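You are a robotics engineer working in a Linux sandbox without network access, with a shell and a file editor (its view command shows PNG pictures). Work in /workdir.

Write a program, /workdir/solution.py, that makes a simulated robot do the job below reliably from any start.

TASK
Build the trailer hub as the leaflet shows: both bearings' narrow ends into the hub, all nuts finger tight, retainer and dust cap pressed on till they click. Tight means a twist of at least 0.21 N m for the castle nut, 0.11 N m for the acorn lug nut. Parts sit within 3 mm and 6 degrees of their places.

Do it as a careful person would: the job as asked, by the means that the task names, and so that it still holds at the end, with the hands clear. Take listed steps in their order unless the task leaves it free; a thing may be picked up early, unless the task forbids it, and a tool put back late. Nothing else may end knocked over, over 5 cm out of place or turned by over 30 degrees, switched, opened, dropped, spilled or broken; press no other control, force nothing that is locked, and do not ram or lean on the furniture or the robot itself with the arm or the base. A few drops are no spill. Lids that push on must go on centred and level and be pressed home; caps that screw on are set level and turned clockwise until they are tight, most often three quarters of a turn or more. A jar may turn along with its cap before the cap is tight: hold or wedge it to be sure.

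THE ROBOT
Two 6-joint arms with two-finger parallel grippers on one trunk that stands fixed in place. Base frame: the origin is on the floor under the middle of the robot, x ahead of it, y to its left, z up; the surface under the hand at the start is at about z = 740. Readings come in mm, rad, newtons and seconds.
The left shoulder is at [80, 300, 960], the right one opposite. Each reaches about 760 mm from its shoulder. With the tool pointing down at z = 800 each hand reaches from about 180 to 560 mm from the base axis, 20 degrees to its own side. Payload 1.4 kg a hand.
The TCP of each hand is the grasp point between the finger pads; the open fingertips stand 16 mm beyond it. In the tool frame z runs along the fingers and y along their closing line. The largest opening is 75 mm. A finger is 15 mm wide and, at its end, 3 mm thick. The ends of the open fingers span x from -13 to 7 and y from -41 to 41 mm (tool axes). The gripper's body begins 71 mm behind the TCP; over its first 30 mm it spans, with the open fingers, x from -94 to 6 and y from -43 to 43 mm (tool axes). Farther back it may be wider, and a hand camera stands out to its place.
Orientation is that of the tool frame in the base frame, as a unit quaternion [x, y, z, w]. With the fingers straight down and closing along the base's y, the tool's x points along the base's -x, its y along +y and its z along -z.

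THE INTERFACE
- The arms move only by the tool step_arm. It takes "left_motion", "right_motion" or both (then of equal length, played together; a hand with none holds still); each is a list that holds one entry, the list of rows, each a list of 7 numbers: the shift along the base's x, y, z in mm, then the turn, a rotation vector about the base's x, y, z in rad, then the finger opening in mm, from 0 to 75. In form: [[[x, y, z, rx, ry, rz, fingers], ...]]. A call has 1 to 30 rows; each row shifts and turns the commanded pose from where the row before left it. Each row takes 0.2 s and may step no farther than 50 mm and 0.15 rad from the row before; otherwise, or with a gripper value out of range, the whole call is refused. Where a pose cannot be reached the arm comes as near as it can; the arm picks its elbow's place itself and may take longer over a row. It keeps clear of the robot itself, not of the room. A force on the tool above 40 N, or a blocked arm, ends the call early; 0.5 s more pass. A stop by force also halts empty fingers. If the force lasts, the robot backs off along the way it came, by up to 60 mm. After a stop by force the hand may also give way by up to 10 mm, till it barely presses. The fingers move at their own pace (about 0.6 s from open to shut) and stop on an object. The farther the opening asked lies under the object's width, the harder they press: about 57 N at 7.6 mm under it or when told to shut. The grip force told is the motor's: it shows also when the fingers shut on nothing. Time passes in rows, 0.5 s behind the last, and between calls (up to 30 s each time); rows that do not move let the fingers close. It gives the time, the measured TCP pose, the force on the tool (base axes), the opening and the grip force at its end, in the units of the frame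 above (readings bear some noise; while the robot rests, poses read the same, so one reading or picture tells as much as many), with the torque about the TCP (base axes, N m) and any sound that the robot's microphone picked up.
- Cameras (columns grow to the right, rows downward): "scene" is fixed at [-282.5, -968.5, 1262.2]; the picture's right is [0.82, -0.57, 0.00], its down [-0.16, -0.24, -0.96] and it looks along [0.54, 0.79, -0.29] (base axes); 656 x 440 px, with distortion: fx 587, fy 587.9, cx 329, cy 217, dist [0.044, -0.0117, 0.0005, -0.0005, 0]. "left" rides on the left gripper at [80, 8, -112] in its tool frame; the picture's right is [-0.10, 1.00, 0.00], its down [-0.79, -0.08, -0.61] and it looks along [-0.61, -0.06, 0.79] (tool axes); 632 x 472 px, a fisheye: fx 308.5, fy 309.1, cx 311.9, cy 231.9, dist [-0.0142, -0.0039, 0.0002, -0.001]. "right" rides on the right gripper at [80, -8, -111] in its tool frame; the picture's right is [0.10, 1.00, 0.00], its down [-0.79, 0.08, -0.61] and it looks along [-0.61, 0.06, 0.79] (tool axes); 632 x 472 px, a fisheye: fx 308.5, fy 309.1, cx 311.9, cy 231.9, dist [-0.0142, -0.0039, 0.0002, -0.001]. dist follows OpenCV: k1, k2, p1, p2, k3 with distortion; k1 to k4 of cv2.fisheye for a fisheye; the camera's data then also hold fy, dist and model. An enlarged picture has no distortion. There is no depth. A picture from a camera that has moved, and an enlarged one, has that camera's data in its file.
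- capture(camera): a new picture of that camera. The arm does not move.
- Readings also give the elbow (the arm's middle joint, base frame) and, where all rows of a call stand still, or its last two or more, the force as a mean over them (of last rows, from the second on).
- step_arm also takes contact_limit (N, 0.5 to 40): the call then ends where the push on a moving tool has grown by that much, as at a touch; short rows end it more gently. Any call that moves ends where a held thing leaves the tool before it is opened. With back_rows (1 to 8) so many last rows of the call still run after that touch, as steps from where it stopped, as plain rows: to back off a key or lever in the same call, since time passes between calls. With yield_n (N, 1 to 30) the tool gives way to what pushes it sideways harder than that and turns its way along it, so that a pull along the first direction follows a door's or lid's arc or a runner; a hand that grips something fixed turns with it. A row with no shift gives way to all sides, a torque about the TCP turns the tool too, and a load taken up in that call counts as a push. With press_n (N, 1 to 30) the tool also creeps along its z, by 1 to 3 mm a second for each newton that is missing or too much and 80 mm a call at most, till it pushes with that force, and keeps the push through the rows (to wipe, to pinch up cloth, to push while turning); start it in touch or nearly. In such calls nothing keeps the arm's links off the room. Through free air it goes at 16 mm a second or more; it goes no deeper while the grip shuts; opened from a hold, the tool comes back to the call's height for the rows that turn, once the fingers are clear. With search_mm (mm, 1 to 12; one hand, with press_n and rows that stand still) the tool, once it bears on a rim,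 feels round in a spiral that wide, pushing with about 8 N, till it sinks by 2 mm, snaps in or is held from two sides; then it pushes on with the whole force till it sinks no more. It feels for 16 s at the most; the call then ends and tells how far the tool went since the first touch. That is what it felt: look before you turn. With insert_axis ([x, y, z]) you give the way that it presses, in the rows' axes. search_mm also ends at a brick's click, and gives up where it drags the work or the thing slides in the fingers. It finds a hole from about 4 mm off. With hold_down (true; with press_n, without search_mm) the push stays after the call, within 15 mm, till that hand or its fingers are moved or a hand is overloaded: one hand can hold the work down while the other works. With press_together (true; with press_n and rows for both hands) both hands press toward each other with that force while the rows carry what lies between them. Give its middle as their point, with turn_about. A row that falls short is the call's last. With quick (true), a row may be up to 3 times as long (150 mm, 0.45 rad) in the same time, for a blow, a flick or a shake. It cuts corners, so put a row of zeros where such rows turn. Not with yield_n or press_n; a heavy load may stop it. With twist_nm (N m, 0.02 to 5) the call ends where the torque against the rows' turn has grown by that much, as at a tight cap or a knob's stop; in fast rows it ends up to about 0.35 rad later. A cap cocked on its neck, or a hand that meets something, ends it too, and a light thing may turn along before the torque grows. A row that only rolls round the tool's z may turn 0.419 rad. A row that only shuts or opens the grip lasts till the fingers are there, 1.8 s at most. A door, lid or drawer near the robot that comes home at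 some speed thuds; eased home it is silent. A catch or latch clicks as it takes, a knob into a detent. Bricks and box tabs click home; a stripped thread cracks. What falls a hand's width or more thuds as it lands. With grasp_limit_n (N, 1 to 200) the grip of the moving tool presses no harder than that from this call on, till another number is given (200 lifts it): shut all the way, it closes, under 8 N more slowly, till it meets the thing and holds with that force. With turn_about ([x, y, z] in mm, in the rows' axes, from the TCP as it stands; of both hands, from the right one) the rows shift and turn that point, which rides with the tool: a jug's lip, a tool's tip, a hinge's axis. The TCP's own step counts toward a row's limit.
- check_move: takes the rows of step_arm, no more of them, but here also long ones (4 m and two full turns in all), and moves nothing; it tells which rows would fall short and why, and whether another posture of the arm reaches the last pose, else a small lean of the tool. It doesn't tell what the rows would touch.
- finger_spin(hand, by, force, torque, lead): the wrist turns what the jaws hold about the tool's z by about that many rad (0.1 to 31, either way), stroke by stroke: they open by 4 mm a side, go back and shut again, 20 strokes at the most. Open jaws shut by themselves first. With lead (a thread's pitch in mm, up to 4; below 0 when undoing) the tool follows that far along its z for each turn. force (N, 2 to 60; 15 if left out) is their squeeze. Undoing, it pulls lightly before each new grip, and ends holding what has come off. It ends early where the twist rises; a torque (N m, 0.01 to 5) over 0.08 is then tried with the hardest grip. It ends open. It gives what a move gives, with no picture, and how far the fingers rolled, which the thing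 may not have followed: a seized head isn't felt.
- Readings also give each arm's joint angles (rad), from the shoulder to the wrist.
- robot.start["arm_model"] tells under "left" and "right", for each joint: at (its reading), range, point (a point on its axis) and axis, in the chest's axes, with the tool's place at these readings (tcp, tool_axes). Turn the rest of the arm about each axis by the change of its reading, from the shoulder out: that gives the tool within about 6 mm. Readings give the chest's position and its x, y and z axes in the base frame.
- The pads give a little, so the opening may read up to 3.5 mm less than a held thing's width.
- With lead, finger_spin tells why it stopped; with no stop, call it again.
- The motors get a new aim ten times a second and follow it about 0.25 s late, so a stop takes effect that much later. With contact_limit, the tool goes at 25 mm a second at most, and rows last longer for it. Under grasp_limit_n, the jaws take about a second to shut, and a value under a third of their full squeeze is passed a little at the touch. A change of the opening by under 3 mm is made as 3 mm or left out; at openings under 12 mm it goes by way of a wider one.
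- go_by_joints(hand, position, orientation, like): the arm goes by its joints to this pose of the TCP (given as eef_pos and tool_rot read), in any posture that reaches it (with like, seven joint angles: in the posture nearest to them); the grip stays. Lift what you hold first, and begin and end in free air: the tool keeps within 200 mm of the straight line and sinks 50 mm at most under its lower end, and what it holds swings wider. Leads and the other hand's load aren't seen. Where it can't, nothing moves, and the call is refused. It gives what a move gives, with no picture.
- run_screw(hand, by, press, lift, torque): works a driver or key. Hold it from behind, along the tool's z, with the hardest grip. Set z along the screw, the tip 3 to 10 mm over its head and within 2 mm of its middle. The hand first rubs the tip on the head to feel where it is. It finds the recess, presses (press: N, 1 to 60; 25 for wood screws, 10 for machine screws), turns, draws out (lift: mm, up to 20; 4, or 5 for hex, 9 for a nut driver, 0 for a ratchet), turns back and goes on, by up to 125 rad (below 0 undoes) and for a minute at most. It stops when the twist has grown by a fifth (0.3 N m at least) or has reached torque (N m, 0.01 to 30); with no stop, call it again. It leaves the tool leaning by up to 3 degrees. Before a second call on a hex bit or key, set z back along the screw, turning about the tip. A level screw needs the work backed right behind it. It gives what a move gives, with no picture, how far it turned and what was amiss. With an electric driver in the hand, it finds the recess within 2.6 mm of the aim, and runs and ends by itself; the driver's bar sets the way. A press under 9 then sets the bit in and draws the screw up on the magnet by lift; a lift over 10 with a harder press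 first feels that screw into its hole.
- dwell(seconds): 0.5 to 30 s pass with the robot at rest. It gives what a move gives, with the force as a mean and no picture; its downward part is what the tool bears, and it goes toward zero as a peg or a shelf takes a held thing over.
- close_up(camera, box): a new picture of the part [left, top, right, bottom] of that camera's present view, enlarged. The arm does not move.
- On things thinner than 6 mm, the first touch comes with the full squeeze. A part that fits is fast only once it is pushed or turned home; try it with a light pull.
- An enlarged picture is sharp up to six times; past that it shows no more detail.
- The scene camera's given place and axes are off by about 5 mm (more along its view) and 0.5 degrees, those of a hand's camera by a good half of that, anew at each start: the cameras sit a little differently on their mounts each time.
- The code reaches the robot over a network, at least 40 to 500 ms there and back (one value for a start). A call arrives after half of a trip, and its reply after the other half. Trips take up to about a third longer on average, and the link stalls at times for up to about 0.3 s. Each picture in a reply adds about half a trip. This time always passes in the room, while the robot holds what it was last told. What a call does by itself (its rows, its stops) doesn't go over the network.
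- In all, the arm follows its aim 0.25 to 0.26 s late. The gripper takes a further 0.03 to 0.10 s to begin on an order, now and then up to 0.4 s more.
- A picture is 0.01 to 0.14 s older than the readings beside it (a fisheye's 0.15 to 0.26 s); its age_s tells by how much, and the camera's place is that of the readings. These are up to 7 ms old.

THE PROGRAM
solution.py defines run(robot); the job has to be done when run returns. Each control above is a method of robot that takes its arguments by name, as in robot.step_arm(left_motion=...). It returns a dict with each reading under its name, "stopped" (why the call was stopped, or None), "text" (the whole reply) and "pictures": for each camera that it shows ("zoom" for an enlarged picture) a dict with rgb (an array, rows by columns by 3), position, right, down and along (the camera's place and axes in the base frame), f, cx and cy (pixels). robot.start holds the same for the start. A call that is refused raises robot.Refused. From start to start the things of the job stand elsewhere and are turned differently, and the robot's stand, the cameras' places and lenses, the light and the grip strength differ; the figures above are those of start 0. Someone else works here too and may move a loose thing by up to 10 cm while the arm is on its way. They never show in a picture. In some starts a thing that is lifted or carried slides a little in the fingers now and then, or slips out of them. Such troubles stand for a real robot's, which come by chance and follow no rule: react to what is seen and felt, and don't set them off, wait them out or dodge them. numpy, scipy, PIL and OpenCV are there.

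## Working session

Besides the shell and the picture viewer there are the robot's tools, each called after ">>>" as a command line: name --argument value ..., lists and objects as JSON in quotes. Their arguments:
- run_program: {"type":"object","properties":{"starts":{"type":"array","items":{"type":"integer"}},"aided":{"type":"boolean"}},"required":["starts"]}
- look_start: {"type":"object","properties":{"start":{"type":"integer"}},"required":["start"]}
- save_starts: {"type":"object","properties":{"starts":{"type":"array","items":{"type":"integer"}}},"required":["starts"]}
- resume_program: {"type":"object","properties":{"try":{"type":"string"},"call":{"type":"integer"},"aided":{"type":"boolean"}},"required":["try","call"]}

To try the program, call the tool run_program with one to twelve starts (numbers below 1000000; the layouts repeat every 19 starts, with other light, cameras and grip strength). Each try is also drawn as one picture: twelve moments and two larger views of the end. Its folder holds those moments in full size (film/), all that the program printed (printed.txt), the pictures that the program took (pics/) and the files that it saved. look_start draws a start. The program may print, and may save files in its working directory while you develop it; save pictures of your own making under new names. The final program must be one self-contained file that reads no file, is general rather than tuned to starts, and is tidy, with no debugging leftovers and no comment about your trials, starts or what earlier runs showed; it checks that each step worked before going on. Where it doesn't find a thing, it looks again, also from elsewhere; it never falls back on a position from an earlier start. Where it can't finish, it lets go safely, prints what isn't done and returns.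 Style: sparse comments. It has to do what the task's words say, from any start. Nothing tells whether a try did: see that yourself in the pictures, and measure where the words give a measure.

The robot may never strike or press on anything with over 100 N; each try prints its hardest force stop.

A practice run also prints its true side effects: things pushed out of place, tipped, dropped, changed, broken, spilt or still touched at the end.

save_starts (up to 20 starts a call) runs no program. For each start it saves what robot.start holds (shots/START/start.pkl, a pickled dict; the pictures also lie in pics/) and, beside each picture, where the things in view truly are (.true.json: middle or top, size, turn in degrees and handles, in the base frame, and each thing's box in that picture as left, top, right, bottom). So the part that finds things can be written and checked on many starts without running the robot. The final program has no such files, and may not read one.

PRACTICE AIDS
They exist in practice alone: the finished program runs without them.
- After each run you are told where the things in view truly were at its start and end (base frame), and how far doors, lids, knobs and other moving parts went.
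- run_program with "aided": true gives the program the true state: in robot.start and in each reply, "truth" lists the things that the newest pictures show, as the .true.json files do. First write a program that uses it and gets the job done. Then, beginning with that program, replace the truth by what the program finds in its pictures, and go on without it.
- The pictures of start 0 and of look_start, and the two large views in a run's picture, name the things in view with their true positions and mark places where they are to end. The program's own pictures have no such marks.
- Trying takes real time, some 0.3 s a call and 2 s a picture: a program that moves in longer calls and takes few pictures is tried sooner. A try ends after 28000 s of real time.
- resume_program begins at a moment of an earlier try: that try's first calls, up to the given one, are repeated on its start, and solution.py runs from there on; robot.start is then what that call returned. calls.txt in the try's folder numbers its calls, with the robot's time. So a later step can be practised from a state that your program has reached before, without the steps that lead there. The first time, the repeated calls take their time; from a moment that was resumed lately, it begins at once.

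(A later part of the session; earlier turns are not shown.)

```bash
cd /workdir && wc -l src/*.py && ls dev
```

```text
    78 src/1_geometry.py
   172 src/2_shapes.py
   156 src/3_pictures.py
   261 src/4_arm.py
   119 src/5_room.py
    92 src/6_job.py
   402 src/6b_survey.py
   299 src/7_skills.py
   333 src/8_fit.py
   209 src/9_run.py
  2121 total
__pycache__
aid.py
arm0.py
base0.py
bundle1.py
bundle2.py
cam.py
d1.py
d2.py
d3.py
d4.py
d5.py
devtools.py
dry.py
exp.py
fake.py
kcal.py
kin.py
lib.py
mont.py
mv.py
old
pv.py
shapes.py
snap
t_cal.py
t_cal2.py
t_fric.py
t_fric2.py
t_id.py
t_lug.py
t_survey.py
truth.pkl
vis.py
vtool.py
x1.py
x10.py
x11.py
x12.py
x13.py
x14.py
x15.py
x16.py
x2.py
x3.py
x4.py
x5.py
x6.py
x7.py
x8.py
x9.py
```

```bash
cd /workdir && cat src/9_run.py
```

```text
# ---------------------------------------------------------------- the job

class Job(Assembly):
    def candidates(self, kind):
        """The loose things of a kind; for want of one bearing, the other is taken as lying upside down."""
        if kind in self.lacking() and (kind is not lug or all(t.kind is not lug for t in self.things)):
            self.survey()
        bearings = [t for t in self.things if t.kind in (inner, outer)]
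        if kind in (inner, outer) and bearings and all(t.kind is not kind for t in bearings):
            bearings[-1].kind, bearings[-1].pose = kind, bearings[-1].pose @ Pose(kind.height * Z, about(0, np.pi))
        things = [t for t in self.things if t.kind is kind]
        if not things:
            raise Trouble("cannot find the " + kind.name)
        return things

    def shift(self, things, worth):
        """Move the first of some things that can be got at or else one that hems them in."""
        def apart(other):
            return min(np.linalg.norm(other.centre - thing.centre) for thing in things) - other.kind.span

        for thing in things + [t for t in sorted(self.things, key=apart) if t not in things and apart(t) < 110]:
            with contextlib.suppress(Blocked):
                return self.restage(thing, worth if thing in things else self.handiness)
        raise Blocked("cannot get at the " + things[0].kind.name)

    def clear_round_spindle(self):
        """Take away what would be hard to reach once the hub is on."""
        for _ in range(2):
            self.mounted += [Thing(hub, self.stand.pose @ Pose(57.5 * Z)), Thing(cap, self.stand.pose @ Pose(128.5 * Z))]
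            near = [t for t in self.things if t.kind is not hub for apart in [np.linalg.norm((t.centre - self.stand.centre)[:2])]
                    if apart < 100 or (apart < 220 and all(len(self.grasps(hand, t)) < 6 for hand in self.hands))]
            del self.mounted[-2:]
            for thing in near:
                with contextlib.suppress(Blocked):
                    self.restage(thing, self.handiness)

    def fetch(self, step):
        """Get a step's part into the left hand, held so that it can go on."""
        direct, anyhow = self.mountable(step, 50 if step.kind is lug else 37), self.mountable(step, 50)

        def worth(thing):
            options = direct(thing)
            return cheapest(options).cost if options else 9 + self.handiness(thing)

        for moves in range(6):
            things = sorted(self.candidates(step.kind), key=lambda t: worth(t) + self.random.uniform(0, 3 * self.setbacks))
            for choices in (direct, anyhow)[:1 + (moves > 1 or self.setbacks > 0)]:
                if choices(things[0]):
                    return self.take(self.left, things[0], choices)
            self.shift(things, worth)
        raise Trouble("cannot get the " + step.kind.name + " ready")

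    def inspect(self, step, least=0.4):
        """The pose on its axis in which a step's part is seen, from here or from elsewhere; None if it is not there."""
        hand, kind = self.left, step.kind
        for attempt in range(4):
            if attempt or np.linalg.norm(hand.pose.p - self.base(step) @ (step.over * Z)) > 70:
                self.face(hand, step, attempt)
            picture = hand.look((self.base(step) @ (110 * Z), 100 if kind is not lug else 130))
            if kind is hub:
                target, others = self.stand.pose, self.screens(hand) + [(STAND[4:5], self.stand.pose)]
            else:
                target = self.sight(hand, step, picture)
                shift = target @ self.base(step).inv
                others = self.screens(hand) + [(STAND[4:5], shift @ self.stand.pose)] * (kind not in (cap, lug)) + [
                    (t.kind.shape, shift @ t.pose) for t in self.mounted if t.kind is (cap if kind is lug else hub)]
            heights = np.arange(step.seat, (step.mouth or 100) + 6, 7)
            guesses = [pose for h in heights for pose in kind.spins(target @ Pose(h * Z))]
            pose, score = locate(picture, kind, guesses, 9, (4, 0.06), others, tries=5)
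            if score > least:
                height = (target.inv @ pose.p)[2] if kind is hub else self.height_seen(pose, kind, target, picture)
                seen = target.inv @ pose
                log('  inspect', kind.name, 'height', height, 'seat', step.seat, seen.p, 'tilt', angle(seen.axis, Z) / DEGREE, score)  #dev
                ray = unit(pose.p - picture.pose.p) @ target.R
                return self.base(step) @ seen.shifted(ray * (height - seen.p[2]) / ray[2])

    def face(self, hand, step, variant):
        """Bring the camera to where it has a step's place in clear view."""
        point = self.base(step) @ ((step.seat + 10) * Z)
        ahead = bearing_of(point - shoulder(hand.side)) + (0, -0.6, 0.6, 0)[variant]
        views = itertools.product(range(190, 320, 25), range(20, 56, 5), np.arange(-8, 9) * 0.25)
        for far, slant, aside in sorted(views, key=lambda v: v[0] / 8 + abs(v[1] - 40) + 20 * abs(v[2])):
            pose = self.viewpoint(hand, point, far, slant * DEGREE, ahead + aside)
            if self.usable(hand, pose) and not (step.kind is lug and self.behind_cap(point, pose @ hand.mount.p)):
                hand.opening = 75.0
                return self.travel(hand, pose)
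        raise Trouble("no view of the " + step.kind.name)

    def judge(self, step, pose, highest):
        """Go on if a part lies level on its axis below a height; else it counts as loose again."""
        thing, self.started = self.started, None
        if pose is None:
            raise Missing(thing)
        thing.pose, seen = pose, self.base(step).inv @ pose
        if seen.p[2] > highest or angle(seen.axis, Z) > 8 * DEGREE or np.linalg.norm(seen.p[:2]) > (9 if step.kind is hub else 4):
            self.things.append(thing)
            raise Trouble("the " + step.kind.name + " sits askew")
        self.started = thing
        return seen.p[2]

    def fit(self, step):
        """Take a step on from wherever it stands, and check it."""
        hand, kind = self.left, step.kind
        if not self.started:
            if kind is hub and not hand.held:
                self.clear_round_spindle()
                self.calibrate(hand)
            if not hand.held:
                self.fetch(step)
            self.bring_on(step)
            if step.twist:
                self.start_thread(step)
            self.started = hand.held
            self.things.remove(self.started)
            self.let_go(hand, 30)
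        thing, clicks = self.started, kind in (retainer, cap)
        self.judge(step, self.inspect(step), max(step.low, step.seat) + 4 if step.twist or clicks else step.seat + 3.5)
        if step.twist:
            self.screw(step, thing)
        if clicks:
            step.clicked = self.press_home(step) or step.clicked
        if step.twist or clicks:
            height = self.judge(step, self.inspect(step), step.low + 4)
            if height > step.seat + 2.5 or (clicks and not step.clicked):
                raise Trouble("the " + kind.name + " is not home")
        thing.pose = Pose(self.base(step) @ (step.seat * Z), about(2, bearing_of(thing.pose.R[:, 0])))
        self.mounted.append(thing)
        self.started, self.hub = None, thing if kind is hub else self.hub

    def recover(self, step, trouble):
        """Get clear, and find out anew where things are."""
        lost = [(trouble.thing, trouble.thing.centre)] if isinstance(trouble, Missing) else []
        for hand in self.hands:
            if hand.held or hand.pose.p[2] < TABLE + 175:
                hand.call("dwell", seconds=0.5)
                if hand.held and not self.grasped(hand, hand.held.kind):
                    lost.append((hand.held, hand.pose.p))
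                    hand.held = None
                if not hand.held and hand.opening < hand.width:
                    hand.grip(hand.width + 10)
                with contextlib.suppress(Trouble):
                    self.withdraw(hand, 30)
        for hand in self.hands:
            if hand.held:
                with contextlib.suppress(Trouble):
                    self.feel(hand, hand.look((hand.part @ (hand.held.kind.middle * Z), hand.held.kind.span + 25)))
                if hand is self.right or hand.held.kind is not step.kind or self.setbacks % 2 == 0 or "badly" in str(trouble):
                    self.set_down(hand)
        for thing, point in lost:
            self.things = [t for t in self.things if t is not thing]
            if thing.kind is step.kind and np.linalg.norm((point - self.base(step).p)[:2]) < 45 and self.inspect(step, 0.55):
                self.started = thing
            else:
                self.started = None if thing is self.started else self.started
                self.survey(first=[point])

    def set_down(self, hand):
        hand.held.pose = hand.part
        self.put(hand, self.rests(hand.held, self.handiness))

    def persist(self, step):
        trouble = None
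        for self.setbacks in range(12):
            try:
                if trouble:
                    self.recover(step, trouble)
                return self.fit(step)
            except Trouble as again:
                trouble = again
                import traceback; log('TROUBLE', step.kind.name, self.setbacks, trouble, [f.name for f in traceback.extract_tb(again.__traceback__)][1:]); self.checkpoint('trouble')  #dev
        raise trouble

    def build(self):
        self.get_bearings()
        self.survey()
        self.checkpoint('surveyed')  #dev
        self.assemble()

    def assemble(self):
        for k, step in list(enumerate(STEPS))[len(self.mounted):]:
            if step.kind is lug:
                step.stud = 2 * k % len(STUDS)
            log('STEP', k, step.kind.name)  #dev
            self.persist(step)
            self.checkpoint('step%d' % k)  #dev

    def checkpoint(self, name):  #dev
        pass  #dev

    def leave(self):
        """Set down what is held and draw both hands back."""
        for hand in self.hands:
            with contextlib.suppress(Trouble):
                if hand.held:
                    self.withdraw(hand)
                    self.set_down(hand)
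        for hand in self.hands:
            with contextlib.suppress(Trouble):
                self.make_way(hand)


def run(robot):
    job = Job(robot)
    try:
        job.build()
    except Trouble as trouble:
        print("Stopped:", trouble)
        print("Not fitted:", ", ".join(kind.name for kind in PARTS[len(job.mounted):]))
    job.leave()
```

```bash
cd /workdir && cat src/1_geometry.py src/2_shapes.py src/3_pictures.py
```

```text
"""Builds the trailer hub on its spindle with two arms and their hand cameras."""
import collections
import contextlib
import functools
import itertools
import math

import cv2
import numpy as np
from scipy.optimize import least_squares
from scipy.spatial import ConvexHull
from scipy.spatial.transform import Rotation

cv2.setNumThreads(1)
X, Y, Z = np.eye(3)
DEGREE = np.pi / 180
TABLE = 740.0
from devtools import log, trace  #dev


def unit(v):
    return v / (np.linalg.norm(v, axis=-1, keepdims=True) + 1e-12)


def turn(vector):
    return Rotation.from_rotvec(vector).as_matrix()


def rotvec(matrix):
    return Rotation.from_matrix(matrix).as_rotvec()


def angle(a, b):
    return float(np.arccos(np.clip(unit(a) @ unit(b), -1, 1)))


def bearing_of(v):
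    return math.atan2(v[1], v[0])


def wrapped(a):
    return (a + np.pi) % (2 * np.pi) - np.pi


def swing(a, b):
    """The least turn that takes direction a to direction b."""
    axis = np.cross(a, b)
    if np.linalg.norm(axis) < 1e-9:
        axis = np.cross(a, X if abs(unit(a)[0]) < 0.9 else Y)
    return turn(unit(axis) * angle(a, b))


class Pose:
    def __init__(self, p=(0, 0, 0), R=None):
        self.p = np.array(p, float)
        self.R = np.eye(3) if R is None else np.array(R, float)

    def __matmul__(self, other):
        if isinstance(other, Pose):
            return Pose(self.p + self.R @ other.p, self.R @ other.R)
        return np.asarray(other, float) @ self.R.T + self.p

    @property
    def inv(self):
        return Pose(-self.R.T @ self.p, self.R.T)

    @property
    def axis(self):
        return self.R[:, 2]

    def shifted(self, d):
        return Pose(self.p + d, self.R)

    def turned(self, R, about=None):
        about = self.p if about is None else about
        return Pose(about + R @ (self.p - about), R @ self.R)


# ---------------------------------------------------------------- shapes

class Lathe:
    """A surface of revolution; the profile (r, z) runs with the solid on its left."""

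    def __init__(self, profile, at=(0, 0), faint=(), step=2.0, solid=True):
        self.at, self.solid = np.array([*at, 0.0]), solid
        profile = np.array(profile, float)
        self.a, self.b = profile[:-1], profile[1:]
        along = unit(self.b - self.a)
        self.normal = np.c_[along[:, 1], -along[:, 0]]
        closed = np.allclose(profile[0], profile[-1])
        rings = []
        for i, (r, z) in enumerate(profile[:-1] if closed else profile):
            if r > 0:
                before = self.normal[i - 1 if i or closed else 0]
                after = self.normal[min(i, len(along) - 1)]
                count = int(np.clip(2 * np.pi * r / step, 12, 90))
                for t in np.arange(count) * 2 * np.pi / count:
                    rings.append([r, z, np.cos(t), np.sin(t), *before, *after, i not in faint])
        self.rings = np.array(rings)
        walls = [(i, (k + 0.5) / n) for i, length in enumerate(np.linalg.norm(self.b - self.a, axis=1))
                 for n in [int(round(length / step))] for k in range(n) if abs(self.normal[i, 0]) > 0.2]
        self.wall = np.array([[*(self.a[i] + s * (self.b[i] - self.a[i])), *self.normal[i]]
                              for i, s in walls]).reshape(-1, 4)

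    def edges(self, eye):
        eye = eye - self.at
        r, z, c, s, r1, z1, r2, z2, sharp = self.rings.T
        out, up = eye[0] * c + eye[1] * s - r, eye[2] - z
        front1, front2 = r1 * out + z1 * up > 0, r2 * out + z2 * up > 0
        keep = (front1 != front2) | ((sharp > 0) & front1)
        points, tangents = [np.c_[r * c, r * s, z][keep]], [np.c_[-s, c, 0 * s][keep]]
        r, z, nr, nz = self.wall.T
        cos = (r - nz / nr * (eye[2] - z)) / (np.hypot(*eye[:2]) + 1e-9)
        keep = (abs(cos) < 0.97) & (nr > 0)
        for sign in (1, -1):
            t = np.arctan2(eye[1], eye[0]) + sign * np.arccos(cos[keep])
            c, s = np.cos(t), np.sin(t)
            points.append(np.c_[(r[keep] + 0.01) * c, (r[keep] + 0.01) * s, z[keep]])
            tangents.append(np.c_[-nz[keep] * c, -nz[keep] * s, nr[keep]])
        return np.vstack(points) + self.at, np.vstack(tangents)

    def hides(self, points, eye):
        if not self.solid:
            return np.zeros(len(points), bool)
        p, d = (points - self.at)[:, None], unit(eye - points)[:, None]
        nr, nz = self.normal.T
        level = abs(nr) < 1e-6
        gap = (self.normal * self.a).sum(1) - nz * p[..., 2]
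        rate = nz * d[..., 2]
        qa = nr ** 2 * (d[..., :2] ** 2).sum(-1) - rate ** 2
        qb = nr ** 2 * (p[..., :2] * d[..., :2]).sum(-1) + gap * rate
        qc = nr ** 2 * (p[..., :2] ** 2).sum(-1) - gap ** 2
        root = qb ** 2 - qa * qc
        hidden = np.zeros(len(points), bool)
        span = self.b - self.a
        with np.errstate(all="ignore"):
            for sign in (1, -1):
                t = np.where(level, gap / rate, (sign * np.sqrt(root) - qb) / qa)
                r = np.hypot(p[..., 0] + t * d[..., 0], p[..., 1] + t * d[..., 1]) - self.a[:, 0]
                z = p[..., 2] + t * d[..., 2] - self.a[:, 1]
                s = (r * span[:, 0] + z * span[:, 1]) / (span ** 2).sum(1)
                hidden |= ((t > 0.4) & (s >= 0) & (s <= 1) & (abs(r * nr + z * nz) < 0.05)).any(1)
        return hidden


class Block:
    """A convex solid given by its corners."""

    def __init__(self, corners, step=2.0, solid=True, drawn=True):
        corners = np.array(corners, float)
        hull = ConvexHull(corners)
        self.corners, self.solid = corners, solid
        self.planes = np.unique(hull.equations.round(5), axis=0)
        samples = []
        for i, face in enumerate(hull.simplices if drawn else []):
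            for k, j in enumerate(hull.neighbors[i]):
                n1, n2 = hull.equations[i, :3], hull.equations[j, :3]
                if j > i and n1 @ n2 < 0.999:
                    a, b = corners[np.delete(face, k)]
                    n = int(np.linalg.norm(b - a) / step)
                    samples += [[*(a + (m + 0.5) / n * (b - a)), *unit(b - a), *n1, *n2] for m in range(n)]
        self.samples = np.array(samples).reshape(-1, 4, 3)

    def edges(self, eye):
        p, tangent, n1, n2 = self.samples.transpose(1, 0, 2)
        keep = (((eye - p) * n1).sum(1) > 0) | (((eye - p) * n2).sum(1) > 0)
        return p[keep], tangent[keep]

    def hides(self, points, eye, margin=-0.05):
        if not self.solid:
            return np.zeros(len(points), bool)
        height = points @ self.planes[:, :3].T + self.planes[:, 3] - margin
        rate = (eye - points) @ self.planes[:, :3].T + 1e-9
        t = -height / rate
        return np.where(rate < 0, t, 0).max(1).clip(0) < np.where(rate > 0, t, 1).min(1).clip(None, 1)


class Squashed:
    def __init__(self, piece, scale):
        self.piece, self.scale = piece, np.array(scale)

    def edges(self, eye):
        points, tangents = self.piece.edges(eye / self.scale)
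        return points * self.scale, unit(tangents * self.scale)

    def hides(self, points, eye):
        return self.piece.hides(points / self.scale, eye / self.scale)


def prism(outline, z0, z1, at=(0, 0), **kw):
    return Block([(x + at[0], y + at[1], z) for x, y in outline for z in (z0, z1)], **kw)


def polygon(radius, n, phase=0.0):
    return [(radius * np.cos(t), radius * np.sin(t)) for t in phase + np.arange(n) * 2 * np.pi / n]


def rectangle(a, b):
    return [(a, b), (-a, b), (-a, -b), (a, -b)]


def outline_of(shape, pose, eye, others=()):
    """The edge points and tangents of a shape that can be seen from eye, in the shape's frame."""
    local = pose.inv @ eye
    points, tangents = map(np.vstack, zip(*(piece.edges(local) for piece in shape)))
    for pieces, where in [(shape, pose), *others]:
        into, seen_from = where.inv @ pose, where.inv @ eye
        for piece in pieces:
            keep = ~piece.hides(into @ points, seen_from)
            points, tangents = points[keep], tangents[keep]
    return points, tangents


SEAL = [Lathe([(20.2, 0), (25, 0), (25.05, 9.5), (22, 9.8), (20.3, 9.7), (19.3, 8.6), (19.3, 0.9), (20.2, 0)], faint=(5, 6))]
BEARING = [Lathe([(13.87, 0), (21.35, 0), (21.35, 2.1), (19.5, 2.1), (17.5, 13), (17.9, 13), (17.9, 14.6), (13.87, 14.6),
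                  (12.85, 13.55), (12.85, 0.95), (13.87, 0)], faint=(3, 4, 5))]
WASHER = [Lathe([(9.9, 0), (18.5, 0), (18.55, 2.5), (18.1, 2.9), (9.9, 2.9), (9.9, 0)], faint=(2,))]
RETAINER = [Lathe([(17.5, 0), (19.85, 0), (19.85, 14), (19.42, 14.6), (9.9, 14.6), (9.9, 12.8), (17.5, 12.8), (17.5, 0)],
                  faint=(2, 5, 6))]
CAP = [Lathe([(23, 0), (24.6, 0), (24.5, 4), (27.4, 4), (27.5, 5.6), (24.5, 5.2), (24.7, 29.7), (23.6, 33.4),
              (12, 35.7), (0, 36)], faint=(2, 3, 6))]
CASTLE = [Block([(x, y, z) for radius, z in ((16.55, 0), (16.55, 11.4), (16, 12.4)) for x, y in polygon(radius, 6)], step=1.2),
          prism(polygon(11.4, 6), 12.3, 12.4, step=1.2, solid=False),
          *(Block([turn((k + 0.5) * np.pi / 3 * Z) @ [x, y, z] for x in (11.3, 13.65) for y in (-3.85, 3.85)
                   for z in (12.4, 16.2)], step=3.7) for k in range(6))]
LUG = [Lathe([(6.7, 6), (6.7, 0.9), (7.55, 0), (10, 0), (10.5, 0.5), (10.4, 6.2), (6.7, 6)], faint=(0, 4), step=1.5),
       prism(polygon(11.05, 6), 6.6, 27.5, step=1.2),
       Lathe([(9.35, 27.6), (8.95, 29.8), (7.75, 31.8), (5.5, 33.4), (2.9, 34.4), (0, 34.7)], faint=(1, 2, 3, 4), step=1.5)]
STUDS = np.array([(x, y, 70.5) for x, y in polygon(57.15, 5)])
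HUB = [Lathe([(14.6, 0), (29, 0), (29, 44.2), (72, 44.2), (72, 52.3), (28.9, 52.3), (28.9, 60.8), (28.9, 75),
              (25, 74.9), (25, 68.5), (22, 68.5), (22, 60.2), (14.6, 60.2), (14.6, 0)], faint=(0, 2, 5), step=2.5),
       *(Lathe([(6.1, 52.4), (6.1, 69.5), (5.1, 70.5), (0, 70.5)], at=stud[:2], faint=(1, 2)) for stud in STUDS)]
STAND = [prism(rectangle(60, 75), 9.9, 10, step=4), prism(rectangle(60, 75), 0, 9.9, drawn=False),
         prism(rectangle(22, 22), 10, 46, drawn=False), prism(rectangle(38.35, 38.35), 48.2, 48.4, step=4),
         Lathe([(23.1, 52), (23.1, 57.2), (19.1, 57.4), (19.1, 67.8), (12.35, 68), (12.35, 130.9), (9.35, 130.9),
                (9.35, 148.3), (8.5, 149.3), (0, 149.3)], faint=(0, 7)),
         *(Lathe([(5.1, 14.6), (0, 14.6)], at=xy, step=3) for xy in rectangle(49.3, 64.3))]
PEGS = [(x, 85) for x in range(-100, 101, 50)]
BOARD = [prism(rectangle(130, 120), 9.9, 10, step=6), prism(rectangle(130, 120), 0, 9.9, drawn=False),
         *(Lathe([(5.6, 10), (5.6, 18), (0, 18)], at=xy, step=1.5) for xy in PEGS)]


def fingers(opening):
    tip = [(x, y, 16) for x in (-3.5, 7.3) for y in (-0.1, 2.87)]
    root = [(x, y, -4) for x in (-23, 7.3) for y in (0.2, 6.35)]
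    rest = [(x, y, -70) for x in (-79, 7.3) for y in (1.5, 20)]
    return [Block([(x, side * (opening / 2 + y), z) for x, y, z in corners], step=0.8, drawn=drawn)
            for side in (1, -1) for corners, drawn in ((tip + root, True), (root + rest, False))]


# ---------------------------------------------------------------- pictures

class Picture:
    """A picture with its camera at pose (x right, y down, z along the view)."""

    def __init__(self, data, pose):
        self.rgb, self.pose = np.ascontiguousarray(data["rgb"]), pose
        self.f = np.array([data["f"], data.get("fy", data["f"])])
        self.centre = np.array([data["cx"], data["cy"]])
        self.dist = data["dist"] if data.get("model") == "fisheye" else None

    def project(self, points):
        v = self.pose.inv @ points
        if self.dist is None:
            return self.centre + self.f * v[..., :2] / np.maximum(v[..., 2:], 1e-3)
        r = np.hypot(v[..., 0], v[..., 1]) + 1e-9
        t = np.arctan2(r, v[..., 2])
        k = self.dist
        t = np.where(t < 1.05, t * (1 + t * t * (k[0] + t * t * (k[1] + t * t * (k[2] + t * t * k[3])))), 9)
        return self.centre + self.f * v[..., :2] * (t / r)[..., None]

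    def sample(self, points, grain):
        """The colours at an array of points about grain mm apart, and where they are known."""
        uv = self.project(points).astype(np.float32)
        shrink = grain * self.f[0] / np.linalg.norm(points[len(points) // 2, points.shape[1] // 2] - self.pose.p)
        rgb = cv2.GaussianBlur(self.rgb, (0, 0), 0.45 * shrink) if shrink > 1.3 else self.rgb
        known = ((uv > 1) & (uv < np.array(rgb.shape[1::-1]) - 2)).all(-1)
        return cv2.remap(rgb, uv, None, cv2.INTER_LINEAR, borderMode=cv2.BORDER_REPLICATE), known


class Patch:
    """The part of a picture round a point, seen squarely, at grain mm a pixel."""

    def __init__(self, picture, point, half, grain, gain=1.0):
        eye = picture.pose.p
        self.pose = Pose(eye, swing(picture.pose.axis, point - eye) @ picture.pose.R)
        distance = np.linalg.norm(point - eye)
        self.grain, self.f, self.half = grain, distance / grain, int(half / grain)
        u, v = np.meshgrid(*2 * [np.arange(-self.half, self.half + 1) * grain])
        self.rgb, self.known = picture.sample(self.pose @ np.dstack([u, v, 0 * u + distance]), grain)
        tone = cv2.GaussianBlur(np.log(self.rgb.astype(np.float32) + 20), (0, 0), 0.8)
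        gx, gy = (cv2.Sobel(tone, -1, i, 1 - i, scale=1 / 8) for i in (1, 0))
        self.tensor = np.dstack([(a * b).sum(2) for a, b in ((gx, gx), (gx, gy), (gy, gy))])
        self.tensor *= self.known[..., None] * np.float32(gain ** 2)

    def project(self, points, tangents):
        v, t = self.pose.inv @ points, tangents @ self.pose.R
        xy = v[:, :2] / v[:, 2:]
        along = unit(t[:, :2] - xy * t[:, 2:])
        return self.half + self.f * xy, np.c_[-along[:, 1], along[:, 0]], v

    def covers(self, uv):
        i = np.clip(uv.round().astype(int), 0, 2 * self.half)
        return self.known[i[:, 1], i[:, 0]] & (abs(uv - self.half).max(1) < self.half - 1)

    @staticmethod
    def across(tensor, nx, ny):
        xx, xy, yy = np.moveaxis(tensor, -1, 0)
        energy = xx * nx * nx + 2 * xy * nx * ny + yy * ny * ny
        return np.sqrt(np.maximum(energy - 4 * (xx + yy - energy), 0))

    def profiles(self, uv, normal, offsets):
        at = (uv[:, None] + normal[:, None] * offsets[:, None]).astype(np.float32)
        return self.across(cv2.remap(self.tensor, at, None, cv2.INTER_LINEAR), normal[:, :1], normal[:, 1:])

    def responses(self):
        if not hasattr(self, "maps"):
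            t = np.arange(12) * np.pi / 12
            self.maps = np.array([cv2.GaussianBlur(edginess(self.across(self.tensor, np.cos(a), np.sin(a)), 0.05),
                                                   (0, 0), 0.8) for a in t], np.float32)
        return self.maps


def edginess(strength, half=0.03):
    return strength ** 2 / (strength ** 2 + half ** 2)


def search(patch, shape, pose, reach, others=(), count=1, samples=150):
    """Slide a shape across the patch by up to reach mm; gives the best (score, pose) pairs."""
    points, tangents = outline_of(shape, pose, patch.pose.p, others)
    if len(points) < 12:
        return []
    pick = np.linspace(0, len(points) - 1, min(samples, len(points))).astype(int)
    uv, normal, _ = patch.project(pose @ points[pick], tangents[pick] @ pose.R.T)
    n = max(1, int(reach / patch.grain))
    bins = np.round(np.arctan2(normal[:, 1], normal[:, 0]) / np.pi * 12).astype(int) % 12
    maps, total = patch.responses(), np.zeros((2 * n + 1, 2 * n + 1), np.float32)
    for (u, v), b in zip(uv.round().astype(int).tolist(), bins):
        u0, v0 = max(0, n - u), max(0, n - v)
        part = maps[b, max(0, v - n):max(0, v + n + 1), max(0, u - n):max(0, u + n + 1)]
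        total[v0:v0 + part.shape[0], u0:u0 + part.shape[1]] += part
    peaks = np.argwhere(total == cv2.dilate(total, np.ones((5, 5))))
    peaks = peaks[np.argsort(-total[tuple(peaks.T)])[:count]]
    scale = (patch.pose.inv @ pose.p)[2] / patch.f
    return [(total[v, u] / len(pick), pose.shifted(patch.pose.R @ [u - n, v - n, 0] * scale)) for v, u in peaks]


def refine(patch, shape, pose, prior, slack, others=(), reaches=(5, 4, 3, 2, 2)):
    """Pull a shape's edges onto those of the patch, held to prior within slack (mm, rad)."""
    stiff = np.repeat(1 / np.array(slack, float) ** 2, 3)
    points, tangents = outline_of(shape, pose, patch.pose.p, others)
    if len(points) < 12:
        return pose
    for reach in reaches:
        uv, normal, v = patch.project(pose @ points, tangents @ pose.R.T)
        offsets = np.arange(-reach - 1, reach + 1.1, 0.5)
        g = patch.profiles(uv, normal, offsets)
        left, mid, right = g[:, :-2], g[:, 1:-1], g[:, 2:]
        shift = offsets[1:-1] + 0.25 * (left - right) / np.minimum(left - 2 * mid + right, -1e-9)
        worth = edginess(mid) * ((mid > left) & (mid >= right))
        shift = np.where(worth > 0, shift, 99)
        push = patch.f / v[:, 2:] * np.c_[normal, -(normal * v[:, :2]).sum(1) / v[:, 2]] @ patch.pose.R.T
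        J = np.c_[push, np.cross(points @ pose.R.T, push)]
        off = np.r_[pose.p - prior.p, rotvec(pose.R @ prior.R.T)]
        step = np.zeros(6)
        for width in (0.7 * reach, 0.5 * reach, 0.4 * reach):
            w = worth * np.exp(-0.5 * ((shift - (J @ step)[:, None]) / width) ** 2)
            w /= (w.sum(1, keepdims=True) + 0.15) * (2 * width) ** 2
            step = np.linalg.solve(J.T * w.sum(1) @ J + np.diag(stiff), J.T @ (w * shift).sum(1) - stiff * off)
        pose = Pose(pose.p + step[:3], turn(step[3:]) @ pose.R)
    return pose


def match(patch, shape, pose, others=()):
    """The share of a shape's visible edges that lie on edges of the patch, and their number."""
    points, tangents = outline_of(shape, pose, patch.pose.p, others)
    uv, normal, _ = patch.project(pose @ points, tangents @ pose.R.T)
    inside = patch.covers(uv)
    if inside.sum() < 12:
        return 0.0, 0
    g = patch.profiles(uv[inside], normal[inside], np.arange(-2, 2.1, 0.5))
    peak = g[:, 2:-2].max(1)
    return float((edginess(peak) * (peak >= g.max(1) * 0.97)).mean()), int(inside.sum())


def locate(picture, kind, guesses, reach, slack, others=(), tries=3):
    """The pose near one of the guesses at which a kind of thing best fits the picture, and how well."""
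    middle = kind.middle * Z
    coarse = Patch(picture, guesses[0] @ middle, kind.span + reach + 4, 2.4 * kind.grain, kind.gain)
    hits = [(score, pose, guess) for guess in guesses
            for score, pose in search(coarse, kind.shape, guess, reach, others, count=2)]
    best, fine = (None, 0.0), None
    for _, pose, guess in sorted(hits, key=lambda hit: -hit[0])[:tries]:
        prior = Pose(pose.p, guess.R)
        pose = refine(coarse, kind.shape, pose, prior, slack, others, (4, 3, 2, 2))
        if fine is None or np.linalg.norm(pose.p - anchor) > 4:
            fine, anchor = Patch(picture, pose @ middle, kind.span + 8, kind.grain, kind.gain), pose.p
        pose = refine(fine, kind.shape, pose, prior, slack, others, (4, 3, 2))
        score = match(fine, kind.shape, pose, others)[0]
        if score > best[1]:
            best = pose, score
            shown = fine  #dev
    if best[0] is not None: trace(kind.name, shown, [(kind.shape, best[0], others)], best[1])  #dev
    return best
```

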